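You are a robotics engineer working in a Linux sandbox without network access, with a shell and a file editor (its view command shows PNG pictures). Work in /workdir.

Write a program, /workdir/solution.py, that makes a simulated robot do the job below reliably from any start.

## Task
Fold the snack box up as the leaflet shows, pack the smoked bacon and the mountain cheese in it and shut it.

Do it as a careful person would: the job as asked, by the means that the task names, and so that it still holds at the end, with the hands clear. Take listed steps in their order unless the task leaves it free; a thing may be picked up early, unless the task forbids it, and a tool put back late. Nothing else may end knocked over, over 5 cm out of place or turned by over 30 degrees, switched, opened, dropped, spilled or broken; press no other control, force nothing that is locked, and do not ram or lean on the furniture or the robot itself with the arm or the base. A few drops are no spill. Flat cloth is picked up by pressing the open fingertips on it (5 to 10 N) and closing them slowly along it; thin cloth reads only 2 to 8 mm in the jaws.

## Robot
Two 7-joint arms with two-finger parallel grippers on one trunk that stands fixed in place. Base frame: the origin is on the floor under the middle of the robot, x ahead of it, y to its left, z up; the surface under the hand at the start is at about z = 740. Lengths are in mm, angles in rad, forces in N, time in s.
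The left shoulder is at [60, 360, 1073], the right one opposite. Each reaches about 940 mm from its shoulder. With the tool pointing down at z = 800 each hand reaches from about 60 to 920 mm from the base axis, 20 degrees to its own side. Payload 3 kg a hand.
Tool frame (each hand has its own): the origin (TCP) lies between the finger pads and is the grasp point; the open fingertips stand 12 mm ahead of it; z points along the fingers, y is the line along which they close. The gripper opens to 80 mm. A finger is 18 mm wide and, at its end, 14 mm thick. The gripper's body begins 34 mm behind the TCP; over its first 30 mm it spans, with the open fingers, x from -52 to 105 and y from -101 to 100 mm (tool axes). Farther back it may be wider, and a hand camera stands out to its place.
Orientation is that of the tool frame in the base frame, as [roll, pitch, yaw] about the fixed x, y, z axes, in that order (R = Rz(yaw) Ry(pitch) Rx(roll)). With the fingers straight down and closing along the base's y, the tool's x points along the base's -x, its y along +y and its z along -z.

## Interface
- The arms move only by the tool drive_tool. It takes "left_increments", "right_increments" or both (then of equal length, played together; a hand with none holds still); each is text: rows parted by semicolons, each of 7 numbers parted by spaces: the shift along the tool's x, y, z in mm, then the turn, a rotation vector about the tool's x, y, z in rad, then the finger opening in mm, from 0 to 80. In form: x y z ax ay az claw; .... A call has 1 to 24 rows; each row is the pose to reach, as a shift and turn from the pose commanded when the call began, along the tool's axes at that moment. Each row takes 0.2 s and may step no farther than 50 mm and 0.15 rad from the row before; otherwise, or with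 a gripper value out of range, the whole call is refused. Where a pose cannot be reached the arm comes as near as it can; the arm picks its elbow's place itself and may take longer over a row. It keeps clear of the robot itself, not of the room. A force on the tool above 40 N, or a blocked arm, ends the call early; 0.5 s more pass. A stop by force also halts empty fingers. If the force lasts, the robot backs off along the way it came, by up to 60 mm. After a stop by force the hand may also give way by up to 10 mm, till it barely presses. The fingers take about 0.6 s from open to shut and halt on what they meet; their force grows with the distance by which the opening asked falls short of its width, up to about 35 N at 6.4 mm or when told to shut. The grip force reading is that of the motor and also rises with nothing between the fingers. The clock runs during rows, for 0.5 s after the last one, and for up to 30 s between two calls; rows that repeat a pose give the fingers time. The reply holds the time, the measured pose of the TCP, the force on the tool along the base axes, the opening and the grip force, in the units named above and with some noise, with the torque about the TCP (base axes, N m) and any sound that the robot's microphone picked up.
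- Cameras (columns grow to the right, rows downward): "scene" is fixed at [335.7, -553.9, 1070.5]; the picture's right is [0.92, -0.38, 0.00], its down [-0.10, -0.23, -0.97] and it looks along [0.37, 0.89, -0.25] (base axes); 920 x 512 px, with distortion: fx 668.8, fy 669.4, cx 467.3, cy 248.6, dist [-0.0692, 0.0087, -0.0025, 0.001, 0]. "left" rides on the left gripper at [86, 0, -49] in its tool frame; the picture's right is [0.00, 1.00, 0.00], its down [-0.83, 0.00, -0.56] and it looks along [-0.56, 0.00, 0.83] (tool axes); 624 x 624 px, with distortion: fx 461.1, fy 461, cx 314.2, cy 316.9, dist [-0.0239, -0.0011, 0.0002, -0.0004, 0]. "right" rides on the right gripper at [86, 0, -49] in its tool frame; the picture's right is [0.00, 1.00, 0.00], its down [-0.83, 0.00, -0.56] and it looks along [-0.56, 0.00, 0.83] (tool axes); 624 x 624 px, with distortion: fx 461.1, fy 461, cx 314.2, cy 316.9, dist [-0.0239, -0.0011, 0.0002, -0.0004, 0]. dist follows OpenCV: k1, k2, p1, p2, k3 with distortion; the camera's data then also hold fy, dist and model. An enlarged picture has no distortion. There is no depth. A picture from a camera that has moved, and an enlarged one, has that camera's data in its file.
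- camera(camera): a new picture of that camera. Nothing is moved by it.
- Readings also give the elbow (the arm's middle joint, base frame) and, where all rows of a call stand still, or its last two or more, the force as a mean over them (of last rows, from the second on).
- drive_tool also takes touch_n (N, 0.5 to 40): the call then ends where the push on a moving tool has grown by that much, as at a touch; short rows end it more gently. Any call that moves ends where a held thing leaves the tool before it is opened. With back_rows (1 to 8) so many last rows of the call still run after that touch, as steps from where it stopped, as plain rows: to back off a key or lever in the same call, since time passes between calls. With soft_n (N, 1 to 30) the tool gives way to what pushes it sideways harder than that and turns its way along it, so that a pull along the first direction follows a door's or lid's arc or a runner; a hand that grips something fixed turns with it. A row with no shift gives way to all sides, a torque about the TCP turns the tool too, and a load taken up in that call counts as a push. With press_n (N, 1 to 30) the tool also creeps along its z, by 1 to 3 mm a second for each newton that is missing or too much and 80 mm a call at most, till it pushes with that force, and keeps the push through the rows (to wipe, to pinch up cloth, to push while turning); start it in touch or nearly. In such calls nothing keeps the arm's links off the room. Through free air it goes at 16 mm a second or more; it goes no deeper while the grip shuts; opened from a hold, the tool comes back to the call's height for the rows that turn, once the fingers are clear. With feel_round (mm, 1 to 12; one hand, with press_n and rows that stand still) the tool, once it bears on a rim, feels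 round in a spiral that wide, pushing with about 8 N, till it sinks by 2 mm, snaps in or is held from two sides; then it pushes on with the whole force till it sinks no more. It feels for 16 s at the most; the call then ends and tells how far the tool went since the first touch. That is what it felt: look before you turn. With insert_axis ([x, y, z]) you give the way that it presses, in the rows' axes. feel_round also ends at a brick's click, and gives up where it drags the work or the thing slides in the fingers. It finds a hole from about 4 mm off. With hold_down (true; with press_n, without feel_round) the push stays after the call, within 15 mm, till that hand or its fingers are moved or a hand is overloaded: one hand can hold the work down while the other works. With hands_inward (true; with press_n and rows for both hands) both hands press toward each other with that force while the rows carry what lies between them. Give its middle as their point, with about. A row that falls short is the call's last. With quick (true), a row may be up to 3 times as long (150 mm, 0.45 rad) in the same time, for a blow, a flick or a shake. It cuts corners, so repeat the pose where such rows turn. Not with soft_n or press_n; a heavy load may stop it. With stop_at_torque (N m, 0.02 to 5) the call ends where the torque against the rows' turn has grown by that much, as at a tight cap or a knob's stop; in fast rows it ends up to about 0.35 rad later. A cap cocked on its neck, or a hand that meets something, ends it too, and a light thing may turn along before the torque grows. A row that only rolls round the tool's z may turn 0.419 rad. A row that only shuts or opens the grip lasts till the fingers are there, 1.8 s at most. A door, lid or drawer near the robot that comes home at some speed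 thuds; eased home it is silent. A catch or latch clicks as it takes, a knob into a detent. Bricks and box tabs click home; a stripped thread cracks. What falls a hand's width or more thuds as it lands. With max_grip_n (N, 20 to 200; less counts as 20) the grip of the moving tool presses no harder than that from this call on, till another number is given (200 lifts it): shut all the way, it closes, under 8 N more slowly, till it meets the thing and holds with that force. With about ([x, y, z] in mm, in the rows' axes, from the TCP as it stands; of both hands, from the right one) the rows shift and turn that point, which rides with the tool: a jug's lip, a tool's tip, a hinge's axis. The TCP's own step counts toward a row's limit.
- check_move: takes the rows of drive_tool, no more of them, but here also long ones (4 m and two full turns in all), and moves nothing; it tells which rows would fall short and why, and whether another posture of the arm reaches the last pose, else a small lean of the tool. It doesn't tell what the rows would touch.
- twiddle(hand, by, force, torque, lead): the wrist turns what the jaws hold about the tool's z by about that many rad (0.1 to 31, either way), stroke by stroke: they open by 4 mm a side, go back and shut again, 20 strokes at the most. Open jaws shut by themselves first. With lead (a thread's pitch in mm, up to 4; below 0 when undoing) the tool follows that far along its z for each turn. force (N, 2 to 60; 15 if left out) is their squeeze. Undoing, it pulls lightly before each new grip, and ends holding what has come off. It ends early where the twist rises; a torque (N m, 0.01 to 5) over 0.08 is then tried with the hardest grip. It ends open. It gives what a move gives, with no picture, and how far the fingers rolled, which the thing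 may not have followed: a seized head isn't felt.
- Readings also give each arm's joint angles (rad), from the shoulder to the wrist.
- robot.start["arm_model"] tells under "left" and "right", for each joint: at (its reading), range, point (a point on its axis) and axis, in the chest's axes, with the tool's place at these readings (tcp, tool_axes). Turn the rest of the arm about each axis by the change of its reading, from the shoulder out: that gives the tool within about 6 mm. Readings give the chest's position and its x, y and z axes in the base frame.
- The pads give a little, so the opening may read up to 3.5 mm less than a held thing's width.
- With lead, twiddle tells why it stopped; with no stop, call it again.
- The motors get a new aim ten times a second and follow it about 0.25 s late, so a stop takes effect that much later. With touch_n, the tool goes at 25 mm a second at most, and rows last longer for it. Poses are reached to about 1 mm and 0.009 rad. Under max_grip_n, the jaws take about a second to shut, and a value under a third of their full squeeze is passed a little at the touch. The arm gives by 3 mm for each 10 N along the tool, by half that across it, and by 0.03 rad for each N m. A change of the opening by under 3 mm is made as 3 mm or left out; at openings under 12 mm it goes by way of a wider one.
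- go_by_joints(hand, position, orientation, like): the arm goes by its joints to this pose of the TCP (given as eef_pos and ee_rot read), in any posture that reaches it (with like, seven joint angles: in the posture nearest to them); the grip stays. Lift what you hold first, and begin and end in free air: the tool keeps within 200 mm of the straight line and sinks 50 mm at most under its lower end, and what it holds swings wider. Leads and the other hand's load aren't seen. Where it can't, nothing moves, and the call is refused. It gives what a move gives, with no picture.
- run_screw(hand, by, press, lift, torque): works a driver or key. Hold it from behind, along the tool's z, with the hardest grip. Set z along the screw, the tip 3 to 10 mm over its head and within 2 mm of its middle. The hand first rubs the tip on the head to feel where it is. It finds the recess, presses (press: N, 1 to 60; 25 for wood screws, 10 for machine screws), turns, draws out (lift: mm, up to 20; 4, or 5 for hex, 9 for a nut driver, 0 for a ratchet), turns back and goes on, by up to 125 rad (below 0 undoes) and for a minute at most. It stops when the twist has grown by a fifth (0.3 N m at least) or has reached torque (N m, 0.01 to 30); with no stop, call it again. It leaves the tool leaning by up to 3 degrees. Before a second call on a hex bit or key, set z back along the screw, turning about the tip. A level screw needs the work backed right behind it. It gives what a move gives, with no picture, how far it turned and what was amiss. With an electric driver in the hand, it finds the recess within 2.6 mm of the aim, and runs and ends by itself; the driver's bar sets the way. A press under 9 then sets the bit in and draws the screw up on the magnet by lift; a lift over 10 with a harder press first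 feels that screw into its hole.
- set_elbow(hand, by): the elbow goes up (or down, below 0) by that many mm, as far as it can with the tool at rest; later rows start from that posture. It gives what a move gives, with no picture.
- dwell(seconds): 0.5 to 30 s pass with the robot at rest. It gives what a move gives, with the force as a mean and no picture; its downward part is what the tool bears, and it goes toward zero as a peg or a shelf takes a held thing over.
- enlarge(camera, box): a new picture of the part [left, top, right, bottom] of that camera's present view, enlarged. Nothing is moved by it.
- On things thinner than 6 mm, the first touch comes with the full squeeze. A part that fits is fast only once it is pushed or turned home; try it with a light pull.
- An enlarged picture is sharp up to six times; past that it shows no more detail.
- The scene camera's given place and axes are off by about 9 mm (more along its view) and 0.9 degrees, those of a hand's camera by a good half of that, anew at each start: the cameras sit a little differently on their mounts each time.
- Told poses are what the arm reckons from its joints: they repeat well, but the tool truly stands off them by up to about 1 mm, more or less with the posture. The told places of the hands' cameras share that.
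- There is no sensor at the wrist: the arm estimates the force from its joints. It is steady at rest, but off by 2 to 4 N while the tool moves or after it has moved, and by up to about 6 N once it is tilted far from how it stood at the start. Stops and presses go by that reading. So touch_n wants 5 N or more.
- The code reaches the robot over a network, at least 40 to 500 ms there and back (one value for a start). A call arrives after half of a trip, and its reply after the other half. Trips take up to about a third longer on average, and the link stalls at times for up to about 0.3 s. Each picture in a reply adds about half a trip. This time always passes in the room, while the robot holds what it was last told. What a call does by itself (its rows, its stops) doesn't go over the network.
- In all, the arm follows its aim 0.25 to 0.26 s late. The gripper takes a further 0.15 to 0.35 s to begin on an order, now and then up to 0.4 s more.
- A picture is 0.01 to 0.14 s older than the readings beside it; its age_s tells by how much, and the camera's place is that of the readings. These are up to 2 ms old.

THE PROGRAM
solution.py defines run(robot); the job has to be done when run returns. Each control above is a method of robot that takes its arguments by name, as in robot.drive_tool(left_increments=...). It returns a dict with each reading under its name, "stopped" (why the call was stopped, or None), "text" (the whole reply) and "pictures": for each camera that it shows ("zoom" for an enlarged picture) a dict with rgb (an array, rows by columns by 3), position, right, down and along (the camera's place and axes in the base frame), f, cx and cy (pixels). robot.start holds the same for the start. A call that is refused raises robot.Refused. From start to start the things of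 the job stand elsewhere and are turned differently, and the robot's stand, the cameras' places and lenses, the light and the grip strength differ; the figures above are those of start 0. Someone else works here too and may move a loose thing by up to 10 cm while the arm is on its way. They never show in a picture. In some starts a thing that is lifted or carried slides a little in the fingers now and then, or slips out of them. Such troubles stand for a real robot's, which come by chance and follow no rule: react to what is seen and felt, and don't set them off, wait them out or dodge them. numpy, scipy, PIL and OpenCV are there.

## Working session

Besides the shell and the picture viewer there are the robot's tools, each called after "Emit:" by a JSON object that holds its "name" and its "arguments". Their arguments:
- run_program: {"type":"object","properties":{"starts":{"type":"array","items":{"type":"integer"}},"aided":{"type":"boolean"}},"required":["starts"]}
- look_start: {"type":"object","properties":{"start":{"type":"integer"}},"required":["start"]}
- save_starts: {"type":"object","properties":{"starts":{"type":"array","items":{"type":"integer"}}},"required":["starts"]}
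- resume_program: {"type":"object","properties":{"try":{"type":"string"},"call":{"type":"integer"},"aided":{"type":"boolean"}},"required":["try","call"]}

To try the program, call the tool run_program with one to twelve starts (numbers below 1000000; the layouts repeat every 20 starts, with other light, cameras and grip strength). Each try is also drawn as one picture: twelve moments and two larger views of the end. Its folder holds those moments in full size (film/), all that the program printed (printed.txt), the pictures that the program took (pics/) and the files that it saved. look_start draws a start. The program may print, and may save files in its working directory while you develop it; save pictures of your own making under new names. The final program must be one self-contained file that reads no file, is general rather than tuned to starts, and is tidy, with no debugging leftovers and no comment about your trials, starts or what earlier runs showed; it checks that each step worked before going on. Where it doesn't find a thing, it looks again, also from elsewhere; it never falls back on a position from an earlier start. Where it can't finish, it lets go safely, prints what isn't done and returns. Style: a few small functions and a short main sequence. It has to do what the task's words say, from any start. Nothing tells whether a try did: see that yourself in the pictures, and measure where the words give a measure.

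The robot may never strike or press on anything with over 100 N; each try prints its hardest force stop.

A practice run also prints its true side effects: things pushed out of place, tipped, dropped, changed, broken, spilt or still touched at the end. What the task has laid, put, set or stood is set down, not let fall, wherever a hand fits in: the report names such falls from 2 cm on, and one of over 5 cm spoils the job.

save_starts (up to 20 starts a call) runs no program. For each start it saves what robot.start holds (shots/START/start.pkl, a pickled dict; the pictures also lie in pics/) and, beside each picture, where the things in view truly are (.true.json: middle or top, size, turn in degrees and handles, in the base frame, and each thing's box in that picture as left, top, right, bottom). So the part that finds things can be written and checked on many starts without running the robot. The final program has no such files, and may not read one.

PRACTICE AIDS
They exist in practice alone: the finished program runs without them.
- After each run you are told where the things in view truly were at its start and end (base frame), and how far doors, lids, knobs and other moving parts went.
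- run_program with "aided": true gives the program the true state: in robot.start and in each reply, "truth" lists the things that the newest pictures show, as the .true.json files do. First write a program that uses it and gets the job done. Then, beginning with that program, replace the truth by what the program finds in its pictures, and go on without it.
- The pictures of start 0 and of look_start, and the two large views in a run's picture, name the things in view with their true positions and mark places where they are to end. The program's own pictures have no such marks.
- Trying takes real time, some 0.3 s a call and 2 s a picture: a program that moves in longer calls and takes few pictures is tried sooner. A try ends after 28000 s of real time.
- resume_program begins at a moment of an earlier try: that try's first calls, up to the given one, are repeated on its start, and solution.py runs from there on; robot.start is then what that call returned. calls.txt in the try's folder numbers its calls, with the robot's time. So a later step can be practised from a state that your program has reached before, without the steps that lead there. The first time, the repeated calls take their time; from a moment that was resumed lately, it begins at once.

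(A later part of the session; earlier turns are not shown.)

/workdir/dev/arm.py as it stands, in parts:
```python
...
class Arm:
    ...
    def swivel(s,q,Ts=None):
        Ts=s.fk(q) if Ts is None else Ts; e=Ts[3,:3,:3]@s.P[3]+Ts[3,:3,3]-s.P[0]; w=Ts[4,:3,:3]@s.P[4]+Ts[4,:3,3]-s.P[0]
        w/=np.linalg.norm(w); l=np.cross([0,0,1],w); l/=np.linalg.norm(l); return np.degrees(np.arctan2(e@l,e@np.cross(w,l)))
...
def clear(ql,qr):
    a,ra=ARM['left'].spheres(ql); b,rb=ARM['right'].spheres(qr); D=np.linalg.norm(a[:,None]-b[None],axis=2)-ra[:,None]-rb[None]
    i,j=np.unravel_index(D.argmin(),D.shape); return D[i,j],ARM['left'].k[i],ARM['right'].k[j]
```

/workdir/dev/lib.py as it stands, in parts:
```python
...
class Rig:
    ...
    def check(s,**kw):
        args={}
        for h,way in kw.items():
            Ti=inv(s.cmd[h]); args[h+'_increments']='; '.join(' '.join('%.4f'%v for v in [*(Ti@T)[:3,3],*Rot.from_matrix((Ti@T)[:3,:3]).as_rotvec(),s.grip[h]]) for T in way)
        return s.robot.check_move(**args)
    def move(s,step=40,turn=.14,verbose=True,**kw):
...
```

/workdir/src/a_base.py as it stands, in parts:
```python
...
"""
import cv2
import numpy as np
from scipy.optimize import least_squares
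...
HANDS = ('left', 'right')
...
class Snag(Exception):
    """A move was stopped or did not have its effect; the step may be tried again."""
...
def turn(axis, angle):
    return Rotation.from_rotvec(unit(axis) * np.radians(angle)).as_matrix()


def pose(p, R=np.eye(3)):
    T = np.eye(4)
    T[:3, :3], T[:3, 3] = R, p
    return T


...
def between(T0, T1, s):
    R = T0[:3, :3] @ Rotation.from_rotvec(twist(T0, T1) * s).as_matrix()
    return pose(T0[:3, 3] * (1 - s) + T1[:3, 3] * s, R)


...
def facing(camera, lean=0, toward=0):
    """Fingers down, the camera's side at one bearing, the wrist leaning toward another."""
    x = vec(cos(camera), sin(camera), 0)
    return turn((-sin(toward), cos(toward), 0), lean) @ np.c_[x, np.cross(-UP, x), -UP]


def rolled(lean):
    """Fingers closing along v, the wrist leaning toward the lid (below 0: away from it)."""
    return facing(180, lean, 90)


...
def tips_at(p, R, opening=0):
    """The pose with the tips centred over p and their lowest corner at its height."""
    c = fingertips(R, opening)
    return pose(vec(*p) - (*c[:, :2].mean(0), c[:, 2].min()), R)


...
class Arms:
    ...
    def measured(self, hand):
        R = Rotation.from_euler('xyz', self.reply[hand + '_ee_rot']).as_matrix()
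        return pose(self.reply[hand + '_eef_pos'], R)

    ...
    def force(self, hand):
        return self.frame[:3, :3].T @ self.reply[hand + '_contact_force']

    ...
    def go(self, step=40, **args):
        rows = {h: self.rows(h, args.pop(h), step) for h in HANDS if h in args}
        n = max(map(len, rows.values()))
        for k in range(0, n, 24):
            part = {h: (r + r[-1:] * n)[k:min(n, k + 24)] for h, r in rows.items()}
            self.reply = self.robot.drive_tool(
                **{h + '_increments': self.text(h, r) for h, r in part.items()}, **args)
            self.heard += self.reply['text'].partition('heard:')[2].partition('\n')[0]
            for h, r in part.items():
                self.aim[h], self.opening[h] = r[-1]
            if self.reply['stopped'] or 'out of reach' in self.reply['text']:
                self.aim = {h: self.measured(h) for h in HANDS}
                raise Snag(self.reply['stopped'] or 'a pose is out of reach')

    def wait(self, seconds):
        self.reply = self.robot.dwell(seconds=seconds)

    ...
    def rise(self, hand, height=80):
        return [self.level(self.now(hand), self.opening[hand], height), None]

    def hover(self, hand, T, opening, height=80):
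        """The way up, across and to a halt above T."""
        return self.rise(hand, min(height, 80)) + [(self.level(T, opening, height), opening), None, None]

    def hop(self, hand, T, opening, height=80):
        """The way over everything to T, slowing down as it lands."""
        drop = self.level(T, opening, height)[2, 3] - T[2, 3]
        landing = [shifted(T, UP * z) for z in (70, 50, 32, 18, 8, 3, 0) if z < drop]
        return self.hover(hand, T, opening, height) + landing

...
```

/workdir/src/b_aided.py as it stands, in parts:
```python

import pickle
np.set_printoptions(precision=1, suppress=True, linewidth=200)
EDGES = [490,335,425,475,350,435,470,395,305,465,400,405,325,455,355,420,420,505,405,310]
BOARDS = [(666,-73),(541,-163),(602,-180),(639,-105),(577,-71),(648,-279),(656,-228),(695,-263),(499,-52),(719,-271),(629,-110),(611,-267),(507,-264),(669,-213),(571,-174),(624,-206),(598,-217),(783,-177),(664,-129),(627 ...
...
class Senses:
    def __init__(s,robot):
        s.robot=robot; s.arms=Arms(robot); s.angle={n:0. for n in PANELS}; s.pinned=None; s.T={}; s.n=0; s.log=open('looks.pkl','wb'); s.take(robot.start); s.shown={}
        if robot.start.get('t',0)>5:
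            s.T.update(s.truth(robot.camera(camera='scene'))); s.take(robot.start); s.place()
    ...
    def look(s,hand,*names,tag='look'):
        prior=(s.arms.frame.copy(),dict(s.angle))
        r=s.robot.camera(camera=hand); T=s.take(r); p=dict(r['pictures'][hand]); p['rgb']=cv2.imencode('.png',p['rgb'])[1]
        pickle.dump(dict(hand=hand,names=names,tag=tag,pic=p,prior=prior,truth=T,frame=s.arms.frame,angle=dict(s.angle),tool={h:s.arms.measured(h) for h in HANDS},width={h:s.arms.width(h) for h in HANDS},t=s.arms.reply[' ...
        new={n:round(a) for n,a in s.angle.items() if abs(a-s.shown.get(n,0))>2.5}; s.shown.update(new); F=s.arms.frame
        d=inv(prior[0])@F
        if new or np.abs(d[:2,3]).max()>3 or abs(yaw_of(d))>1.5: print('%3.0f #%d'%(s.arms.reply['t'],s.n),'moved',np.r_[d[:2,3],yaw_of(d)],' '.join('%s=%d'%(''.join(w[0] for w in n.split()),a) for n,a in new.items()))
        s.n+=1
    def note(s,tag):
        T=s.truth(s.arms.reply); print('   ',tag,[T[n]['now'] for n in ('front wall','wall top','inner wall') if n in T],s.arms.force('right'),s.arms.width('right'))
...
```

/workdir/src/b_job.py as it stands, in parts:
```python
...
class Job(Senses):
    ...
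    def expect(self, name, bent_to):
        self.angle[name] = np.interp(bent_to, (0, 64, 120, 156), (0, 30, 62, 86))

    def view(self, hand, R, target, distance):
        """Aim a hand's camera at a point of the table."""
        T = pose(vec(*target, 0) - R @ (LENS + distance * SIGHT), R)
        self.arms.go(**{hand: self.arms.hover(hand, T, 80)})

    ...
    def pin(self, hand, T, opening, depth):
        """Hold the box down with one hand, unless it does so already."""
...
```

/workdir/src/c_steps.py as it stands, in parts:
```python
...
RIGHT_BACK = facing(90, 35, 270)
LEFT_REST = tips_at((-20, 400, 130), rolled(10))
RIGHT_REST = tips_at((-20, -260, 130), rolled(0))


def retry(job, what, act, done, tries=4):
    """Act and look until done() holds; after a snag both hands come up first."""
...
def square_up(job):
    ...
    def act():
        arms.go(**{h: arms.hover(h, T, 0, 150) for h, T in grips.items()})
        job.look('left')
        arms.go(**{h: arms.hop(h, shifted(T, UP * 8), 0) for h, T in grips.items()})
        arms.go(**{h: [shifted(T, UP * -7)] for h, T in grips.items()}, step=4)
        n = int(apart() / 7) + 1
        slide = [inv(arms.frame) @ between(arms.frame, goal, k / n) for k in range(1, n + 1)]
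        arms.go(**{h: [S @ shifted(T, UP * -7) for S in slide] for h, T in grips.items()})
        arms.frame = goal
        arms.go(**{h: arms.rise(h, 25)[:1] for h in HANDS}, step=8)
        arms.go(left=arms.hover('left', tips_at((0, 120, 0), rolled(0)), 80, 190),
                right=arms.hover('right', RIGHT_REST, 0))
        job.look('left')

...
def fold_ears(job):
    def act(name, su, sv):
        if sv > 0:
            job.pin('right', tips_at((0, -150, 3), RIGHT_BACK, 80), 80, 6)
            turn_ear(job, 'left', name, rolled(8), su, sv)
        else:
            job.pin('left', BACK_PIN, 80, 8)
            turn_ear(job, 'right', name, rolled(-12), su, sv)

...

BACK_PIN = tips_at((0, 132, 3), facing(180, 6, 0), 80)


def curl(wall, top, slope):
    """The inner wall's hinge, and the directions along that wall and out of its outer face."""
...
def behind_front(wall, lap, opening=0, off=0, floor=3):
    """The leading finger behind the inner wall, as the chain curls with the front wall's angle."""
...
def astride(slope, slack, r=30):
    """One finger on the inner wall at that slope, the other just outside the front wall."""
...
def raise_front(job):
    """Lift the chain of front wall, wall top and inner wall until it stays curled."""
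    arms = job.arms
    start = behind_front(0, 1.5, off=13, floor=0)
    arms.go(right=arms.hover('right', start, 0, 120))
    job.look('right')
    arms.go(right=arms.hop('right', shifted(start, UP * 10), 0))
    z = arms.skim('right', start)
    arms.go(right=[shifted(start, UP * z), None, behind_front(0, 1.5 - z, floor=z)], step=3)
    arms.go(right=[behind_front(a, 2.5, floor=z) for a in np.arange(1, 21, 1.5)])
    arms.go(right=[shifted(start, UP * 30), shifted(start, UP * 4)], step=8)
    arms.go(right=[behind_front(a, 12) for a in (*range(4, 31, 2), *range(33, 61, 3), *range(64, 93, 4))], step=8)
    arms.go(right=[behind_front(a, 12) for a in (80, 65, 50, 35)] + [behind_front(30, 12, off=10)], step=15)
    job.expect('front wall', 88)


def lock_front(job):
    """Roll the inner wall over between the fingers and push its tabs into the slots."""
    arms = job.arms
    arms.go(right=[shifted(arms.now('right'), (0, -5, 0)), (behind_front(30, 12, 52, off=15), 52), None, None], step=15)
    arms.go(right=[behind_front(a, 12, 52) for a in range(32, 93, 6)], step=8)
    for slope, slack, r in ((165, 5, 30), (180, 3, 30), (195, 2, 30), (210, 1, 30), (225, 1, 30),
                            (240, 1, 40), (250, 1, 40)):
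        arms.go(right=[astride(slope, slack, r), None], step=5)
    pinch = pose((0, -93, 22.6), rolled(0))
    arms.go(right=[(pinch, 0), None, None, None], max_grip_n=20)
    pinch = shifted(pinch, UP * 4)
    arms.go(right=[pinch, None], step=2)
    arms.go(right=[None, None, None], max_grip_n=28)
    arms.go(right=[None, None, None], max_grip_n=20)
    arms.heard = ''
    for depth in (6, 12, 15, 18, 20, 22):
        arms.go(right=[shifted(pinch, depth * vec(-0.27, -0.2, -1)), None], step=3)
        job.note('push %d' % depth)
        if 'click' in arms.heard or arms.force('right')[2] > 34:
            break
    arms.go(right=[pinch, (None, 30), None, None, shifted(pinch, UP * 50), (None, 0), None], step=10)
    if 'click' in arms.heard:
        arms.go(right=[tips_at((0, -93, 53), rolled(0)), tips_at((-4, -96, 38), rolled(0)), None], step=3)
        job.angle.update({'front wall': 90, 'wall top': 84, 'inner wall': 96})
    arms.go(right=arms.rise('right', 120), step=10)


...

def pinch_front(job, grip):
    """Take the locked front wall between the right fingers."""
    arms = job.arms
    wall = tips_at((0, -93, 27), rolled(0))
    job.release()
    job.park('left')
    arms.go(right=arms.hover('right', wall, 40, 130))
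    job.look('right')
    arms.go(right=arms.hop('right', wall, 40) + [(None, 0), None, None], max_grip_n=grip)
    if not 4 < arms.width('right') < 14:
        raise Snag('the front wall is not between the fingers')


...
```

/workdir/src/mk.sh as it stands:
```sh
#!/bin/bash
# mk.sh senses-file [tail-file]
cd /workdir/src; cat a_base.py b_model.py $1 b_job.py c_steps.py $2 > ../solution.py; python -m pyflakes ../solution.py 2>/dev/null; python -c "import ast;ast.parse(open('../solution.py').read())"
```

```bash
cd /workdir; grep -h -i "reach" runs/*/printed.txt | cut -c1-420 | sort | uniq | head -8; sed -n 1,60p dev/arm.py
```

```text
    if any('out of reach' in l or 'short' in l for l in odd): raise Exception('short')
    raise Snag(self.reply['stopped'] or 'a pose is out of reach')
  !! ['left hand out of reach, approached as far as the arm can: row 22 (row 22: the arm would meet the other arm; short by 4.0 mm and 0.0 rad)', 'stops so far: 1, the hardest at 40 N']
  !! ['left hand out of reach, approached as far as the arm can: row 22 (row 22: the arm would meet the other arm; short by 4.0 mm and 0.0 rad)']
  !! ['left hand out of reach, approached as far as the arm can: row 4 (row 4: the arm would meet the other arm; short by 10.0 mm and 0.0 rad)', 'the left forearm leant on something, up to 8 N']
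  !! ['left hand out of reach, approached as far as the arm can: row 9 (row 9: the arm would meet the other arm; short by 6.0 mm and 0.087 rad)']
  !! ['right hand out of reach, approached as far as the arm can: row 4 (row 4: the arm would meet the other arm; short by 4.0 mm and 0.0 rad)']
  !! ['right hand out of reach, approached as far as the arm can: row 9 (row 9: the arm would meet the other arm; short by 5.0 mm and 0.0 rad)']
import numpy as np,pickle
from scipy.spatial.transform import Rotation as Rot
M=pickle.load(open('/workdir/shots/6/start.pkl','rb'))['arm_model']
CH=np.array([0,0,1073.])
def rv(a,t):
    K=np.array([[0,-a[2],a[1]],[a[2],0,-a[0]],[-a[1],a[0],0]]); return np.eye(3)+np.sin(t)*K+(1-np.cos(t))*K@K
class Arm:
    def __init__(s,h):
        m=M[h]; s.h=h; s.q0=np.array(m['at']); s.P=np.array(m['point'])+CH; s.Ax=np.array(m['axis']); s.Ax/=np.linalg.norm(s.Ax,axis=1)[:,None]
        s.lim=np.array(m['range']); s.T0=np.eye(4); s.T0[:3,3]=m['tcp']+CH; s.T0[:3,:3]=Rot.from_matrix(np.array(m['tool_axes']).T).as_matrix()
        P,Ax=s.P,s.Ax; W=P[4]; a5=Ax[4]*np.sign(Ax[4]@(W-P[3])); a6=Ax[5]*(-1 if h=="left" else 1); z=s.T0[:3,2]
        C=[(0,P[0]-[0,0,320],P[0],65),(2,P[1]-70*Ax[1],P[1]+70*Ax[1],60),(3,P[1],P[2],58),(4,P[3]-55*Ax[3],P[3]+55*Ax[3],58),(4,P[3],W-310*a5,58),(5,W-310*a5,W-225*a5,55),
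           (5,W-210*a5+45*a6,W-60*a5+95*a6,34),(5,W+30*a6,W+88*a6,48),(6,W-5*a6,W+20*a6,48),(6,W,P[6]-107*z,45),(6,P[6]-120*z,P[6]-40*z,45)]
        s.S=[];
        for k,a,b,r in C:
            for t in np.linspace(0,1,max(2,int(np.linalg.norm(b-a)/15)+1)): s.S.append((k,*(a+(b-a)*t),r))
        t=lambda p: s.T0[:3,:3]@p+s.T0[:3,3]
        H=[(0,y,zz,31) for y in np.linspace(-72,72,11) for zz in (-63,-85)]+[(-34,y,zz,19) for y in (-12,12) for zz in (-60,-80)]+[(90,0,-60,24),(65,0,-72,9),(50,0,-80,9),(40,0,-85,9),(40,0,-128,28)]
        for x,y,zz,r in H: s.S.append((7,*t([x,y,zz]),r))
        s.S=np.array(s.S); s.k=s.S[:,0].astype(int)
    def fk(s,q):
        Ts=[np.eye(4)]
        for i in range(7):
            R=rv(s.Ax[i],q[i]-s.q0[i]); D=np.eye(4); D[:3,:3]=R; D[:3,3]=s.P[i]-R@s.P[i]; Ts.append(Ts[-1]@D)
        return np.array(Ts)
    def tool(s,q): return s.fk(q)[7]@s.T0
    def swivel(s,q,Ts=None):
        Ts=s.fk(q) if Ts is None else Ts; e=Ts[3,:3,:3]@s.P[3]+Ts[3,:3,3]-s.P[0]; w=Ts[4,:3,:3]@s.P[4]+Ts[4,:3,3]-s.P[0]
        w/=np.linalg.norm(w); l=np.cross([0,0,1],w); l/=np.linalg.norm(l); return np.degrees(np.arctan2(e@l,e@np.cross(w,l)))
    def ik(s,G,q,sw=None,it=60):
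        q=q.copy()
        for n in range(it):
            Ts=s.fk(q); T=Ts[7]@s.T0
            e=np.r_[(G[:3,3]-T[:3,3])/300,Rot.from_matrix(G[:3,:3]@T[:3,:3].T).as_rotvec()]
            a=np.einsum('kij,kj->ki',Ts[:7,:3,:3],s.Ax); p=np.einsum('kij,kj->ki',Ts[:7,:3,:3],s.P)+Ts[:7,:3,3]
            J=np.c_[np.cross(a,T[:3,3]-p)/300,a].T
            if sw is not None:
                s0=s.swivel(q,Ts); g=np.array([(s.swivel(q+1e-4*np.eye(7)[i])-s0)/1e-4 if i<4 else 0 for i in range(7)])*np.pi/180
                J=np.r_[J,.1*g[None]]; e=np.r_[e,.1*np.radians(sw-s0)]
            if np.abs(e).max()<3e-4: break
            d=J.T@np.linalg.solve(J@J.T+1e-4*np.eye(len(e)),e); d*=min(1,.25/np.abs(d).max())
            q=np.clip(q+d,s.lim[:,0],s.lim[:,1])
        T=s.tool(q); return q,np.linalg.norm(G[:3,3]-T[:3,3])+300*Rot.from_matrix(G[:3,:3]@T[:3,:3].T).magnitude()
    def spheres(s,q):
        Ts=s.fk(q)[s.k]; return np.einsum('kij,kj->ki',Ts[:,:3,:3],s.S[:,1:4])+Ts[:,:3,3],s.S[:,4]
ARM={h:Arm(h) for h in ('left','right')}
def clear(ql,qr):
    a,ra=ARM['left'].spheres(ql); b,rb=ARM['right'].spheres(qr); D=np.linalg.norm(a[:,None]-b[None],axis=2)-ra[:,None]-rb[None]
    i,j=np.unravel_index(D.argmin(),D.shape); return D[i,j],ARM['left'].k[i],ARM['right'].k[j]
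```

```bash
cd /workdir; python - <<'E'
import re
s=open('src/a_base.py').read()
old=s[s.index("            if self.reply['stopped'] or 'out of reach'"):s.index("    def wait(self")]
new='''            self.check_move()

    def check_move(self):
        """A stop, or a row that fell well short, is a snag."""
        text = self.reply['text']
        for hand in HANDS:
            if self.reply['stopped'] or hand + ' hand out of reach' in text:
                self.aim[hand] = self.measured(hand)
        if self.reply['stopped']:
            raise Snag(self.reply['stopped'])
        if any(float(mm) > 12 or float(rad) > 0.15 for mm, rad in re.findall(r'short by (\\S+) mm and (\\S+) rad', text)):
            raise Snag('a pose is out of reach')

    def attempt(self, **args):
        """A move that may end early without harm."""
        try:
            self.go(**args)
        except Snag:
            pass

'''
s=s.replace(old,new).replace("import cv2\n","import re\n\nimport cv2\n").replace("check_move","check_reply")
open('src/a_base.py','w').write(s)

s=open('src/c_steps.py').read()
s=s.replace("job.pin('right', tips_at((0, -150, 3), RIGHT_BACK, 80), 80, 6)","job.pin('right', FRONT_PIN, 80, 8)")
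s=s.replace("\n\nBACK_PIN = tips_at((0, 132, 3), facing(180, 6, 0), 80)\n","")
s=s.replace("RIGHT_REST = tips_at((-20, -260, 130), rolled(0))\n","RIGHT_REST = tips_at((-20, -260, 130), rolled(0))\nBACK_PIN = tips_at((0, 132, 3), facing(180, 6, 0), 80)\nFRONT_PIN = tips_at((0, -128, 3), facing(180, 6, 0), 80)\n")
s=s.replace("between(arms.frame, goal, k / n) for k","between(arms.frame, goal, 1.08 * k / n) for k")
old=s[s.index("def lock_front"):s.index("def pinch_front")]
new='''def roll_front(job):
    """Stand the front wall up and roll the inner wall over between the fingers."""
    arms = job.arms
    arms.go(right=arms.hop('right', behind_front(30, 12, 52, off=15), 52), step=25)
    arms.go(right=[behind_front(a, 12, 52) for a in range(32, 93, 6)], step=8)
    for slope, slack, r in ((165, 5, 30), (180, 3, 30), (195, 2, 30), (210, 1, 30), (225, 1, 30),
                            (240, 1, 40), (250, 1, 40)):
        arms.go(right=[astride(slope, slack, r), None], step=5)


def lock_front(job):
    """Pinch the double wall and press its tabs home with the palm, rocking so that the pads slip."""
    arms = job.arms

    def rocking(z, tilt):
        return [pose((0, -93.5, z), turn((0, 1, 0), a) @ rolled(0)) for a in (tilt, tilt, -tilt, -tilt, 0, 0)]

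    arms.go(right=[(rocking(23, 0)[0], 0), None, None, None], max_grip_n=20)
    arms.go(right=rocking(23, 6))
    arms.heard, z = '', 14
    for tilt in (4, 4, 4, 4, 6, 9, 12, 15):
        arms.attempt(right=rocking(z, tilt), step=4)
        job.note('push %d' % z)
        if 'click' in arms.heard:
            break
        z = max(2, z - np.clip((31 - arms.force('right')[2]) / 2, 0, 4))
    arms.attempt(right=rocking(21, 0)[:2], step=6)
    arms.go(right=[(None, 30), None, None, rocking(72, 0)[0], (None, 0), None], step=10)
    if 'click' in arms.heard:
        arms.attempt(right=[tips_at((0, -93, 53), rolled(0)), tips_at((-4, -96, 38), rolled(0)), None], step=3)
        job.angle.update({'front wall': 90, 'wall top': 84, 'inner wall': 96})
    else:
        job.angle.update({'front wall': 45, 'wall top': 42, 'inner wall': 64})
    arms.go(right=arms.rise('right', 120), step=10)


def fold_front(job):
    def act():
        job.pin('left', BACK_PIN, 80, 8)
        if job.angle['front wall'] < 20:
            raise_front(job)
        roll_front(job)
        lock_front(job)
        job.look('right')

    retry(job, 'the front wall', act, lambda: 'click' in job.arms.heard)


'''
s=s.replace(old,new)
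s=s.replace("""+ [behind_front(30, 12, off=10)], step=15)
    job.expect('front wall', 88)""","""+ [behind_front(30, 12, off=15)], step=15)
    job.expect('front wall', 88)""")
open('src/c_steps.py','w').write(s)

s=open('src/b_job.py').read()
s=s.replace("self.arms.go(**{hand: self.arms.hover(hand, T, 80)})","self.arms.attempt(**{hand: self.arms.hover(hand, T, 80)})")
open('src/b_job.py','w').write(s)

open('src/b_log.py','w').write('''

import pickle,sys
np.set_printoptions(precision=1, suppress=True, linewidth=200)
class Logged:
    def __init__(s,r): s.r=r; s.start=r.start; s.f=open('calls.pkl','wb'); s.n=0
    def __getattr__(s,name):
        def call(**k):
            R=getattr(s.r,name)(**k); s.n+=1
            fr=sys._getframe(1); st=[]
            while fr and fr.f_code.co_name!='run': st.append(fr.f_code.co_name); fr=fr.f_back
            st=[x for x in st[::-1] if x not in('retry','go','act','attempt','<lambda>')]
            odd=[l for l in R['text'].split('\\n') if ('out of reach' in l or 'leant' in l or 'heard' in l or 'stopped' in l)]
            if odd: print('  c%d'%s.n,'/'.join(st),' | '.join(odd).replace(' out of reach, approached as far as the arm can','').replace('; the commanded pose is now the measured one','').replace(' (the readings are from after the stop)','')[:230])
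            pickle.dump(dict(n=s.n,name=name,where=st,args=k,reply={a:b for a,b in R.items() if a!='pictures'}),s.f); s.f.flush()
            return R
        return call
''')
s=open('src/b_aided.py').read()
s=s.replace("import pickle\nnp.set_printoptions(precision=1, suppress=True, linewidth=200)\n","").replace("        s.robot=robot; s.arms","        robot=Logged(robot); s.robot=robot; s.arms")
s=s.replace("print('%3.0f #%d'%(s.arms.reply['t'],s.n)","print('%3.0f c%d #%d'%(s.arms.reply['t'],s.robot.n,s.n)")
open('src/b_aided.py','w').write(s)
E
sed -i 's/b_model.py \$1/b_model.py b_log.py $1/' src/mk.sh; src/mk.sh b_aided.py; cd src; python fake.py 6 | tail -3
```

```text
  c175 shut/wait heard: click
The box is folded, packed and shut.
1792 535.3999999999909
```

Emit:
{"name": "run_program", "arguments": {"starts": [6,0,8], "aided": true}}

```text
start 6: the program ran to its end; ended at 423 s after 167 calls; force stops 1, the hardest at 40 N; side effects: none; picture: runs/055_start6/film.png
truly, at the start (base frame, mm): snack box middle [680.0, 127.0, 741.0], turned 0.0 degrees; smoked bacon middle [702.0, -226.0, 757.0], turned -87.0 degrees; snack box inside top [680.0, 129.0, 743.0], turned 0.0 degrees; mountain cheese middle [610.0, -231.0, 757.0], turned -87.0 degrees; snack box left back ear middle [564.0, 247.0, 741.0], turned to 0.0 degrees (shut 90.0, open 0.0); snack box left side middle [565.0, 127.0, 741.0], turned to 0.0 degrees (shut 90.0, open 0.0); snack box back wall middle [680.0, 248.0, 741.0], turned to -0.0 degrees (shut 90.0, open 0.0); snack box left lid wing middle [573.0, 366.0, 741.0], turned to 0.0 degrees (shut 90.0, open 0.0); picnic board middle [656.0, -228.0, 744.0], turned -87.0 degrees; snack box lid middle [679.0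, 364.0, 741.0], turned to 0.0 degrees (shut 90.0, open 0.0); snack box left front ear middle [566.0, 4.0, 741.0], turned to -0.0 degrees (shut 90.0, open 0.0); snack box inner wall middle [682.0, -48.0, 741.0], turned to 0.0 degrees (shut 90.0, open 0.0); snack box right back ear middle [795.0, 248.0, 741.0], turned to 0.0 degrees (shut 90.0, open 0.0); snack box front wall middle [681.0, 7.0, 741.0], turned to -0.0 degrees (shut 90.0, open 0.0); snack box wall top middle [681.0, -21.0, 741.0], turned to -0.0 degrees (shut 90.0, open 0.0); snack box right side middle [796.0, 128.0, 741.0], turned to 0.0 degrees (shut 90.0, open 0.0)
truly, at the end (base frame, mm): snack box middle [600.0, 70.0, 742.0], turned 2.0 degrees; smoked bacon middle [702.0, -226.0, 757.0], turned -87.0 degrees; snack box inside top [600.0, 72.0, 743.0], turned 2.0 degrees; mountain cheese middle [610.0, -231.0, 757.0], turned -87.0 degrees; picnic board middle [656.0, -228.0, 744.0], turned -87.0 degrees; snack box inner wall middle [604.0, -105.0, 742.0], turned to 0.1 degrees (shut 90.0, open 0.0); snack box wall top middle [603.0, -78.0, 742.0], turned to -0.1 degrees (shut 90.0, open 0.0); snack box front wall middle [603.0, -51.0, 742.0], turned to 0.0 degrees (shut 90.0, open 0.0); snack box left front ear middle [536.0, -28.0, 770.0], turned to 84.7 degrees (shut 90.0, open 0.0); snack box left back ear middle [528.0, 165.0, 769.0], turned to 81.9 degrees (shut 90.0, open 0.0); snack box left side middle [504.0, 67.0, 765.0], turned to 81.1 degrees (shut 90.0, open 0.0); snack box right front ear middle [670.0, -24.0, 771.0], turned to 84.1 degrees (shut 90.0, open 0.0); snack box back wall middle [596.0, 191.0, 742.0], turned to -0.0 degrees (shut 90.0, open 0.0); snack box right back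 ear middle [667.0, 167.0, 770.0], turned to 86.0 degrees (shut 90.0, open 0.0); snack box right side middle [696.0, 73.0, 765.0], turned to 78.6 degrees (shut 90.0, open 0.0); snack box left lid wing middle [487.0, 307.0, 742.0], turned to 0.1 degrees (shut 90.0, open 0.0)
truly, parts that move: snack box left back ear turns from 90 (shut) to 0 (open) degrees: 0 at the start, -26.9 to 141.5 on the way, 81.9 at the end; snack box left side turns from 90 (shut) to 0 (open) degrees: 0 at the start, 0 to 145.8 on the way, 81.1 at the end; snack box back wall turns from 90 (shut) to 0 (open) degrees: -0 at the start, -0.1 to -0 on the way, -0 at the end; snack box left lid wing turns from 90 (shut) to 0 (open) degrees: 0 at the start, 0 to 0.1 on the way, 0.1 at the end; snack box lid turns from 90 (shut) to 0 (open) degrees: 0 at the start, 0 to 0 on the way, 0 at the end; snack box left front ear turns from 90 (shut) to 0 (open) degrees: -0 at the start, -26.9 to 145.7 on the way, 84.7 at the end; snack box inner wall turns from 90 (shut) to 0 (open) degrees: 0 at the start, 0 to 0.1 on the way, 0.1 at the end; snack box right back ear turns from 90 (shut) to 0 (open) degrees: 0 at the start, -13.8 to 147.8 on the way, 86 at the end
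 23 c11 #3 moved [3.9 0.2 1.4] 
110 c43 #11 moved [-4.2  0.5  1.1] fs=83
156 c57 #13 moved [4.  0.6 1. ] ns=86 nfe=-12 nbe=-12
  c65 fold_ears/turn_ear stopped in row 16 (left hand): the force on the tool passed its limit at 40 N
the near back ear: stopped in row 16 (left hand): the force on the tool passed its limit at 40 N (the readings are from after the stop); the commanded pose is now the measured one
193 c70 #15 moved [ 26.2 -28.7  -3. ] nbe=29
225 c82 #17 moved [ 0.  0. -0.] ns=82 nbe=82
246 c90 #19 moved [-3.8 -0.4  1.4] fs=78 fbe=86
278 c102 #21 moved [-0.  0.  0.] ffe=84
300 c110 #23 moved [ 0.2 -0.1  0. ] nfe=85
the front wall: the right finger landed on the card
the front wall: the right finger landed on the card
the front wall: the right finger landed on the card
the front wall: the right finger landed on the card
Not done: the front wall, and all that follows it.

start 0: the program ran to its end; ended at 460 s after 203 calls; force stops 0; side effects: none; picture: runs/055_start0/film.png
truly, at the start (base frame, mm): snack box middle [634.0, 247.0, 741.0], turned -27.0 degrees; smoked bacon middle [712.0, -77.0, 757.0], turned -94.0 degrees; snack box inside top [634.0, 248.0, 743.0], turned -27.0 degrees; mountain cheese middle [620.0, -70.0, 757.0], turned -94.0 degrees; snack box left side middle [530.0, 299.0, 741.0], turned to 0.0 degrees (shut 90.0, open 0.0); snack box left back ear middle [584.0, 406.0, 741.0], turned to 0.0 degrees (shut 90.0, open 0.0); snack box left front ear middle [475.0, 189.0, 741.0], turned to -0.0 degrees (shut 90.0, open 0.0); snack box back wall middle [688.0, 355.0, 741.0], turned to -0.0 degrees (shut 90.0, open 0.0); snack box front wall middle [579.0, 139.0, 741.0], turned to -0.0 degrees (shut 90.0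, open 0.0); picnic board middle [666.0, -73.0, 744.0], turned -94.0 degrees; snack box left lid wing middle [646.0, 508.0, 741.0], turned to 0.0 degrees (shut 90.0, open 0.0); snack box wall top middle [567.0, 114.0, 741.0], turned to -0.0 degrees (shut 90.0, open 0.0); snack box inner wall middle [555.0, 90.0, 741.0], turned to 0.0 degrees (shut 90.0, open 0.0); snack box lid middle [739.0, 458.0, 741.0], turned to 0.0 degrees (shut 90.0, open 0.0); snack box right side middle [737.0, 195.0, 741.0], turned to 0.0 degrees (shut 90.0, open 0.0); snack box right back ear middle [791.0, 303.0, 741.0], turned to 0.0 degrees (shut 90.0, open 0.0)
truly, at the end (base frame, mm): snack box middle [591.0, 239.0, 742.0], turned 0.0 degrees; smoked bacon middle [712.0, -77.0, 757.0], turned -95.0 degrees; snack box inside top [591.0, 240.0, 743.0], turned 0.0 degrees; mountain cheese middle [620.0, -70.0, 757.0], turned -95.0 degrees; snack box inner wall middle [592.0, 63.0, 742.0], turned to 0.1 degrees (shut 90.0, open 0.0); picnic board middle [666.0, -73.0, 744.0], turned -95.0 degrees; snack box wall top middle [592.0, 90.0, 742.0], turned to -0.1 degrees (shut 90.0, open 0.0); snack box front wall middle [592.0, 118.0, 742.0], turned to 0.0 degrees (shut 90.0, open 0.0); snack box left front ear middle [526.0, 142.0, 769.0], turned to 84.9 degrees (shut 90.0, open 0.0); snack box left back ear middle [523.0, 333.0, 768.0], turned to 87.2 degrees (shut 90.0, open 0.0); snack box left side middle [497.0, 238.0, 766.0], turned to 83.4 degrees (shut 90.0, open 0.0); snack box right front ear middle [660.0, 143.0, 771.0], turned to 83.6 degrees (shut 90.0, open 0.0); snack box back wall middle [590.0, 359.0, 741.0], turned to -0.0 degrees (shut 90.0, open 0.0); snack box right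 back ear middle [661.0, 334.0, 771.0], turned to 87.1 degrees (shut 90.0, open 0.0); snack box right side middle [688.0, 239.0, 765.0], turned to 77.6 degrees (shut 90.0, open 0.0); snack box left lid wing middle [484.0, 477.0, 742.0], turned to 0.1 degrees (shut 90.0, open 0.0)
truly, parts that move: snack box left side turns from 90 (shut) to 0 (open) degrees: 0 at the start, 0 to 150.2 on the way, 83.4 at the end; snack box left back ear turns from 90 (shut) to 0 (open) degrees: 0 at the start, -42.2 to 150.9 on the way, 87.2 at the end; snack box left front ear turns from 90 (shut) to 0 (open) degrees: -0 at the start, -42.3 to 147 on the way, 84.9 at the end; snack box back wall turns from 90 (shut) to 0 (open) degrees: -0 at the start, -0 to -0 on the way, -0 at the end; snack box front wall turns from 90 (shut) to 0 (open) degrees: -0 at the start, -0 to -0 on the way, 0 at the end; snack box left lid wing turns from 90 (shut) to 0 (open) degrees: 0 at the start, 0 to 0.1 on the way, 0.1 at the end; snack box wall top turns from 90 (shut) to 0 (open) degrees: -0 at the start, -0.1 to -0 on the way, -0.1 at the end; snack box inner wall turns from 90 (shut) to 0 (open) degrees: 0 at the start, 0 to 0.1 on the way, 0.1 at the end
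  c4 square_up right hand: row 17 (row 17: joint 7 at its end (1 is at the shoulder); short by 5.0 mm and 0.017 rad)
 26 c12 #3 moved [ 4.6  3.4 -4.5] 
squaring up the blank: not yet
118 c52 #13 moved [-5.2  0.5  0.9] fs=83
  c57 fold_sides/near/lift_panel right hand: row 10 (row 10: the arm would meet the other arm; short by 5.0 mm and 0.035 rad)
  c59 fold_sides/near/lift_panel right hand: row 3 (row 3: the arm would meet the other arm; short by 19.0 mm and 0.122 rad)
the near side: a pose is out of reach
  c69 fold_sides/near/lift_panel right hand: row 12 (row 12: the arm would meet the other arm; short by 13.0 mm and 0.087 rad)
the near side: a pose is out of reach
  c87 fold_sides/near/lift_panel right hand: row 7 (row 7: the arm would meet the other arm; short by 18.0 mm and 0.0 rad)
the near side: a pose is out of reach
220 c92 #18 moved [2.6 1.2 0.7] ns=85 nfe=-11 nbe=-11
258 c106 #20 moved [1.2 0.3 0.3] ns=89 nfe=-20 nbe=-20
289 c118 #22 moved [ 10.2 -11.   -2.8] ns=82 nbe=87
308 c126 #24 moved [-7.9 -6.3  2.4] fs=76 fbe=87
336 c138 #26 moved [0. 0. 0.] ffe=84
355 c146 #28 moved [ 0.8 -0.   0.1] nfe=85
the front wall: the right finger landed on the card
the front wall: the right finger landed on the card
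the front wall: the right finger landed on the card
the front wall: the right finger landed on the card
Not done: the front wall, and all that follows it.

start 8: the program ran to its end; ended at 251 s after 113 calls; force stops 0; side effects: none; picture: runs/055_start8/film.png
truly, at the start (base frame, mm): snack box middle [484.0, 273.0, 741.0], turned 31.0 degrees; smoked bacon middle [544.0, -63.0, 757.0], turned -103.0 degrees; snack box inside top [483.0, 274.0, 743.0], turned 31.0 degrees; mountain cheese middle [454.0, -42.0, 757.0], turned -103.0 degrees; picnic board middle [499.0, -52.0, 744.0], turned -103.0 degrees; snack box right side middle [583.0, 332.0, 741.0], turned to 0.0 degrees (shut 90.0, open 0.0); snack box back wall middle [422.0, 377.0, 741.0], turned to -0.0 degrees (shut 90.0, open 0.0); snack box right back ear middle [522.0, 435.0, 741.0], turned to 0.0 degrees (shut 90.0, open 0.0); snack box left side middle [384.0, 214.0, 741.0], turned to 0.0 degrees (shut 90.0, open 0.0); snack box left back ear middle [323.0, 318.0, 741.0], turned to 0.0 degrees (shut 90.0, open 0.0); snack box front wall middle [545.0, 169.0, 741.0], turned to -0.0 degrees (shut 90.0, open 0.0); snack box lid middle [364.0, 476.0, 741.0], turned to -0.0 degrees (shut 90.0, open 0.0); snack box right front ear middle [646.0, 226.0, 741.0], turned to -0.0 degrees (shut 90.0, open 0.0); snack box right lid wing middle [453.0, 533.0, 741.0], turned to 0.0 degrees (shut 90.0, open 0.0); snack box wall top middle [559.0, 145.0, 741.0], turned to -0.0 degrees (shut 90.0, open 0.0); leaflet middle [784.0, 251.0, 873.0], turned -93.0 degrees
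truly, at the end (base frame, mm): snack box middle [409.0, 287.0, 742.0], turned 2.0 degrees; smoked bacon middle [544.0, -63.0, 757.0], turned -103.0 degrees; snack box inside top [409.0, 289.0, 743.0], turned 2.0 degrees; mountain cheese middle [454.0, -42.0, 757.0], turned -103.0 degrees; snack box inner wall middle [416.0, 112.0, 742.0], turned to -0.0 degrees (shut 90.0, open 0.0); snack box wall top middle [415.0, 139.0, 742.0], turned to -0.0 degrees (shut 90.0, open 0.0); picnic board middle [499.0, -52.0, 744.0], turned -103.0 degrees; snack box front wall middle [414.0, 167.0, 742.0], turned to 0.0 degrees (shut 90.0, open 0.0); snack box right front ear middle [512.0, 169.0, 765.0], turned to -10.1 degrees (shut 90.0, open 0.0); snack box left front ear middle [298.0, 160.0, 742.0], turned to 0.1 degrees (shut 90.0, open 0.0); snack box left side middle [293.0, 283.0, 742.0], turned to 0.0 degrees (shut 90.0, open 0.0); snack box left back ear middle [289.0, 403.0, 742.0], turned to 0.0 degrees (shut 90.0, open 0.0); snack box back wall middle [404.0, 408.0, 742.0], turned to -0.0 degrees (shut 90.0, open 0.0); snack box right side middle [503.0, 291.0, 766.0], turned to 85.0 degrees (shut 90.0, open 0.0); snack box left lid wing middle [294.0, 522.0, 742.0], turned to 0.1 degrees (shut 90.0, open 0.0); snack box right back ear middle [503.0, 411.0, 765.0], turned to -10.2 degrees (shut 90.0, open 0.0)
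truly, parts that move: snack box right side turns from 90 (shut) to 0 (open) degrees: 0 at the start, 0 to 145.1 on the way, 85 at the end; snack box back wall turns from 90 (shut) to 0 (open) degrees: -0 at the start, -0 to -0 on the way, -0 at the end; snack box right back ear turns from 90 (shut) to 0 (open) degrees: 0 at the start, -24.8 to 0 on the way, -10.2 at the end; snack box left side turns from 90 (shut) to 0 (open) degrees: 0 at the start, 0 to 0 on the way, 0 at the end; snack box left back ear turns from 90 (shut) to 0 (open) degrees: 0 at the start, 0 to 0 on the way, 0 at the end; snack box front wall turns from 90 (shut) to 0 (open) degrees: -0 at the start, -0 to -0 on the way, 0 at the end; snack box lid turns from 90 (shut) to 0 (open) degrees: -0 at the start, -0 to -0 on the way, 0 at the end; snack box right front ear turns from 90 (shut) to 0 (open) degrees: -0 at the start, -24.8 to -0 on the way, -10.1 at the end
 24 c12 #3 moved [17.8  0.6  4.9] 
squaring up the blank: not yet
 40 c20 #5 moved [6.1 0.  1.7] 
116 c52 #13 moved [-4.8  0.3  0.6] fs=85 ffe=-10 fbe=-10
  c60 fold_sides/near/lift_panel right hand: row 2 (row 2: the arm would meet the robot's body; short by 6.0 mm and 0.0 rad)
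  c61 fold_sides/near/lift_panel right hand: row 1 (row 1: the arm would meet the robot's body; short by 22.0 mm and 0.0 rad)
the near side: a pose is out of reach
  c74 fold_sides/near/lift_panel right hand: row 2 (row 2: the arm would meet the robot's body; short by 6.0 mm and 0.0 rad)
  c75 fold_sides/near/lift_panel right hand: row 1 (row 1: the arm would meet the robot's body; short by 21.0 mm and 0.0 rad)
the near side: a pose is out of reach
  c88 fold_sides/near/lift_panel right hand: row 2 (row 2: the arm would meet the robot's body; short by 6.0 mm and 0.0 rad)
  c89 fold_sides/near/lift_panel right hand: row 1 (row 1: the arm would meet the robot's body; short by 21.0 mm and 0.0 rad)
the near side: a pose is out of reach
  c102 fold_sides/near/lift_panel right hand: row 2 (row 2: the arm would meet the robot's body; short by 6.0 mm and 0.0 rad)
  c103 fold_sides/near/lift_panel right hand: row 1 (row 1: the arm would meet the robot's body; short by 21.0 mm and 0.0 rad)
the near side: a pose is out of reach
Not done: the near side, and all that follows it.
```

```bash
cd /workdir; cat > calls.py <<'E'
import pickle,sys,numpy as np,os
sys.path.insert(0,'/workdir/dev')
np.set_printoptions(precision=2,suppress=True,linewidth=220)
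def load(f):
    L=[]
    with open(f,'rb') as h:
        while True:
            try: L.append(pickle.load(h))
            except EOFError: return L
if __name__=='__main__':
    from arm import clear,ARM
    import glob
    L=load(glob.glob('/workdir/runs/'+sys.argv[1]+'/calls.pkl')[0]); a,b=int(sys.argv[2]),int(sys.argv[3]); Q=len(sys.argv)>4
    for c in L:
        r=c['reply']
        if a<=c['n']<=b and 'left_eef_pos' in r:
            hs=[h for h in('left','right') if h+'_increments' in c['args']]
            ql,qr=np.array(r['left_joint angles']),np.array(r['right_joint angles']); cl=clear(ql,qr)
            f=lambda v:' '.join('%.0f'%x for x in v)
            print(c['n'],'%.0f'%r['t'],c['where'][-1] if c['where'] else '',''.join(h[0] for h in hs),'L',f(r['left_eef_pos']),'|',f(r['left_contact_force']),'R',f(r['right_eef_pos']),'|',f(r['right_contact_force']),'clr %.0f(%d,%d)'%cl,*((ql,qr,'sw %.0f %.0f'%(ARM['left'].swivel(ql),ARM['right'].swivel(qr))) if Q else ()))
E
python calls.py 055_start6 57 70 q; python calls.py 055_start6 110 118; echo; python calls.py 055_start0 52 70 q;  echo; python calls.py 055_start8 54 62 q
```

```text
58 159 release lr L 562 148 854 | 1 -2 -2 R 414 36 879 | 1 1 1 clr 63(5,7) [0.27 0.4  0.12 2.11 0.04 0.8  0.39] [ 0.76  0.3   0.25  2.53  0.73 -0.3   1.74] sw 3 -4
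59 163 park l L 536 498 891 | 1 -1 -2 R 414 36 879 | 2 2 1 clr 196(2,5) [-0.24  0.17 -0.08  2.37  0.3   0.67 -0.5 ] [ 0.76  0.3   0.25  2.53  0.73 -0.3   1.74] sw -1 -4
60 168 hold r L 536 498 891 | 0 -1 -2 R 588 -30 764 | -0 1 0 clr 354(7,7) [-0.24  0.17 -0.08  2.37  0.29  0.67 -0.5 ] [ 0.26  0.77  0.3   1.81 -0.26  0.7   0.64] sw -1 -12
61 170 hold r L 536 498 891 | 0 -1 -2 R 588 -30 756 | 0 3 16 clr 356(7,7) [-0.24  0.17 -0.08  2.37  0.29  0.67 -0.5 ] [ 0.27  0.78  0.29  1.82 -0.27  0.67  0.65] sw -1 -12
62 173 turn_ear l L 445 221 875 | 2 -0 -1 R 588 -30 756 | 0 3 16 clr 105(7,5) [ 0.11 -0.02  0.24  2.72  0.34  0.41  0.1 ] [ 0.27  0.78  0.29  1.82 -0.27  0.67  0.65] sw -0 -12
64 177 turn_ear l L 444 220 781 | 1 -0 0 R 588 -30 756 | -0 3 16 clr 122(5,5) [0.1  0.31 0.27 2.68 0.41 0.12 0.  ] [ 0.27  0.78  0.29  1.82 -0.27  0.67  0.65] sw 5 -12
65 181 turn_ear l L 516 206 784 | 1 0 -0 R 593 -38 756 | 2 -0 2 clr 73(7,7) [0.2  0.4  0.13 2.45 0.29 0.26 0.11] [ 0.25  0.78  0.29  1.82 -0.26  0.66  0.65] sw 3 -12
66 183 release lr L 516 207 853 | 1 0 -2 R 593 -38 853 | -0 0 3 clr 72(7,7) [0.21 0.2  0.1  2.49 0.25 0.42 0.15] [ 0.21  0.58  0.35  1.87 -0.19  0.81  0.61] sw 1 -11
67 186 park l L 535 498 883 | 1 -2 -1 R 593 -38 853 | 0 -0 2 clr 344(5,5) [-0.2   0.18 -0.12  2.37  0.32  0.66 -0.52] [ 0.21  0.58  0.35  1.87 -0.19  0.81  0.61] sw -1 -11
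68 189 park r L 535 498 883 | 1 -1 -1 R 572 -165 881 | 2 1 1 clr 449(5,5) [-0.2   0.18 -0.12  2.37  0.32  0.66 -0.52] [ 0.04  0.3   0.33  2.23 -0.16  0.62  0.42] sw -1 -6
69 193 view l L 470 142 973 | 1 -0 -1 R 572 -164 881 | -0 1 2 clr 123(7,5) [ 0.19 -0.11  0.3   2.48  0.05  0.78  0.5 ] [ 0.04  0.3   0.33  2.23 -0.16  0.62  0.42] sw -2 -6
111 303 raise_front r L 599 202 756 | 1 -1 16 R 606 -149 872 | 0 0 3 clr 157(5,7)
113 306 raise_front r L 599 202 756 | 2 -1 16 R 606 -149 761 | 1 1 3 clr 145(7,7)
114 308 skim r L 599 202 756 | 2 -1 15 R 608 -148 760 | -1 0 11 clr 145(7,7)
115 309 skim r L 599 202 756 | 3 -1 15 R 608 -148 760 | -8 -2 25 clr 144(7,7)
116 312 release lr L 596 203 853 | 1 -1 -1 R 607 -148 852 | 2 2 2 clr 145(7,7)
117 315 park l L 571 472 890 | 1 -1 -1 R 608 -149 851 | 1 2 1 clr 414(5,5)
118 317 park r L 571 471 890 | 1 -0 -1 R 589 -192 882 | -0 -1 4 clr 446(5,5)

53 120 release lr L 755 274 874 | -0 -0 1 R 536 223 855 | 0 -0 1 clr 78(7,7) [ 0.15  0.71 -0.14  1.57  0.65  0.97  1.19] [ 1.62  1.15 -1.07  1.58  1.8   1.05  1.5 ] sw -5 54
54 124 park r L 755 274 874 | -1 -0 1 R 570 -4 883 | 1 -0 0 clr 143(4,5) [ 0.15  0.71 -0.14  1.57  0.65  0.97  1.19] [ 1.69  1.16 -1.34  1.85  1.22  1.26 -0.06] sw -5 63
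55 129 hold l L 582 304 764 | -0 -1 1 R 570 -4 882 | 0 -1 2 clr 54(5,5) [ 0.17  0.56 -0.06  2.15  0.1   0.61  0.03] [ 1.69  1.16 -1.34  1.85  1.22  1.26 -0.06] sw -2 63
56 130 hold l L 582 304 756 | 0 -1 18 R 570 -4 883 | 0 -1 2 clr 57(5,5) [ 0.17  0.58 -0.06  2.15  0.1   0.58  0.03] [ 1.69  1.16 -1.34  1.85  1.22  1.26 -0.06] sw -2 63
57 133 lift_panel r L 582 304 756 | 1 -1 17 R 477 128 880 | 2 0 0 clr -2(5,7) [ 0.17  0.58 -0.06  2.15  0.1   0.58  0.03] [ 2.03  1.15 -1.31  2.01  1.62  0.94  0.96] sw -2 62
59 135 lift_panel r L 582 304 756 | 0 -1 17 R 476 127 881 | 0 1 1 clr -2(5,7) [ 0.17  0.58 -0.06  2.15  0.1   0.58  0.03] [ 2.03  1.15 -1.31  2.01  1.62  0.94  0.96] sw -2 62
60 137 release lr L 580 305 853 | -0 -1 -0 R 476 128 881 | 1 1 -0 clr 44(5,7) [ 0.18  0.35 -0.08  2.19  0.07  0.78  0.06] [ 2.03  1.15 -1.31  2.01  1.62  0.94  0.96] sw -2 62
61 140 park l L 572 656 892 | 0 -1 0 R 477 128 880 | 1 0 1 clr 136(2,5) [-0.37  0.42 -0.2   1.98  0.3   0.87 -0.77] [ 2.03  1.15 -1.31  2.01  1.62  0.94  0.96] sw -5 62
62 143 park r L 572 656 892 | -0 -1 0 R 570 -5 881 | -1 -1 0 clr 199(2,4) [-0.37  0.42 -0.2   1.98  0.3   0.87 -0.77] [ 1.69  1.16 -1.34  1.85  1.22  1.25 -0.06] sw -5 63
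63 146 view l L 486 304 973 | 0 -0 -1 R 570 -5 881 | -0 0 0 clr 69(5,5) [ 0.04 -0.21  0.09  2.58  0.03  0.77  0.11] [ 1.69  1.16 -1.34  1.85  1.22  1.25 -0.06] sw -1 63
65 148 release lr L 486 305 973 | 0 -0 -1 R 570 -5 881 | -0 1 0 clr 70(5,5) [ 0.04 -0.21  0.09  2.58  0.03  0.77  0.11] [ 1.69  1.16 -1.34  1.85  1.22  1.25 -0.06] sw -1 63
66 149 park r L 486 305 973 | 0 -0 -1 R 571 -6 881 | 0 0 1 clr 70(7,5) [ 0.04 -0.21  0.09  2.58  0.03  0.77  0.11] [ 1.68  1.16 -1.34  1.85  1.22  1.25 -0.06] sw -1 63
67 153 hold l L 582 305 765 | -1 0 1 R 570 -5 882 | -2 1 2 clr 63(5,5) [ 0.07  0.56  0.04  2.15 -0.    0.61  0.1 ] [ 1.68  1.16 -1.34  1.85  1.22  1.25 -0.06] sw 1 63
68 154 hold l L 582 304 756 | -3 1 19 R 570 -6 882 | -2 2 1 clr 66(5,5) [ 0.07  0.58  0.03  2.15 -0.01  0.58  0.1 ] [ 1.68  1.16 -1.34  1.85  1.22  1.25 -0.06] sw 1 63
69 158 lift_panel r L 582 304 756 | -3 1 18 R 459 155 879 | 0 1 0 clr -4(5,7) [ 0.07  0.58  0.03  2.15 -0.01  0.58  0.1 ] [ 2.1   1.19 -1.29  2.    1.7   0.85  1.2 ] sw 1 63
70 160 release lr L 579 305 853 | 1 -0 -1 R 459 155 879 | 1 2 1 clr 43(5,7) [0.06 0.35 0.04 2.19 0.   0.78 0.1 ] [ 2.09  1.19 -1.29  2.    1.7   0.85  1.2 ] sw 1 63

54 122 park r L 574 314 875 | -1 -1 1 R 402 27 882 | -0 0 0 clr 183(7,7) [ 2.06 -0.51 -2.09  2.35 -0.01  0.55  1.52] [ 1.04  0.22 -0.19  2.34  0.07  0.58  0.76] sw 25 2
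55 127 hold l L 401 338 764 | 1 2 3 R 402 27 882 | 0 1 1 clr 133(7,7) [ 2.15 -0.47 -2.31  2.68 -0.9   0.48  0.73] [ 1.04  0.22 -0.19  2.34  0.07  0.58  0.76] sw 21 2
56 129 hold l L 401 338 756 | 2 1 30 R 401 27 882 | -1 -0 1 clr 138(7,7) [ 2.2  -0.49 -2.38  2.68 -0.95  0.45  0.76] [ 1.04  0.22 -0.19  2.34  0.07  0.58  0.76] sw 20 2
57 133 lift_panel r L 401 338 756 | 1 2 29 R 250 226 879 | -0 1 -1 clr 35(5,7) [ 2.2  -0.49 -2.38  2.68 -0.95  0.45  0.76] [ 2.39  0.84 -1.    2.15  1.22  0.23  2.07] sw 20 39
59 136 lift_panel r L 401 338 756 | 1 1 29 R 251 226 758 | -0 0 1 clr 26(0,5) [ 2.2  -0.49 -2.38  2.68 -0.95  0.45  0.76] [ 2.12  1.01 -0.66  1.95  1.59  0.06  1.75] sw 20 34
60 137 lift_panel r L 401 338 756 | 1 2 29 R 251 226 757 | -1 -0 1 clr 26(0,5) [ 2.2  -0.49 -2.38  2.68 -0.95  0.45  0.76] [ 2.12  1.01 -0.66  1.95  1.6   0.06  1.75] sw 20 33
61 138 lift_panel r L 401 338 756 | 1 2 29 R 251 226 757 | -1 -0 1 clr 26(0,5) [ 2.2  -0.49 -2.38  2.68 -0.95  0.45  0.76] [ 2.12  1.01 -0.66  1.95  1.6   0.06  1.75] sw 20 33
62 140 release lr L 398 338 854 | -1 -0 2 R 251 225 858 | -0 1 0 clr 54(0,5) [ 1.36 -0.28 -1.42  2.78 -0.48  0.64  0.44] [ 2.33  0.85 -0.92  2.13  1.26  0.19  2.03] sw 16 37
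```

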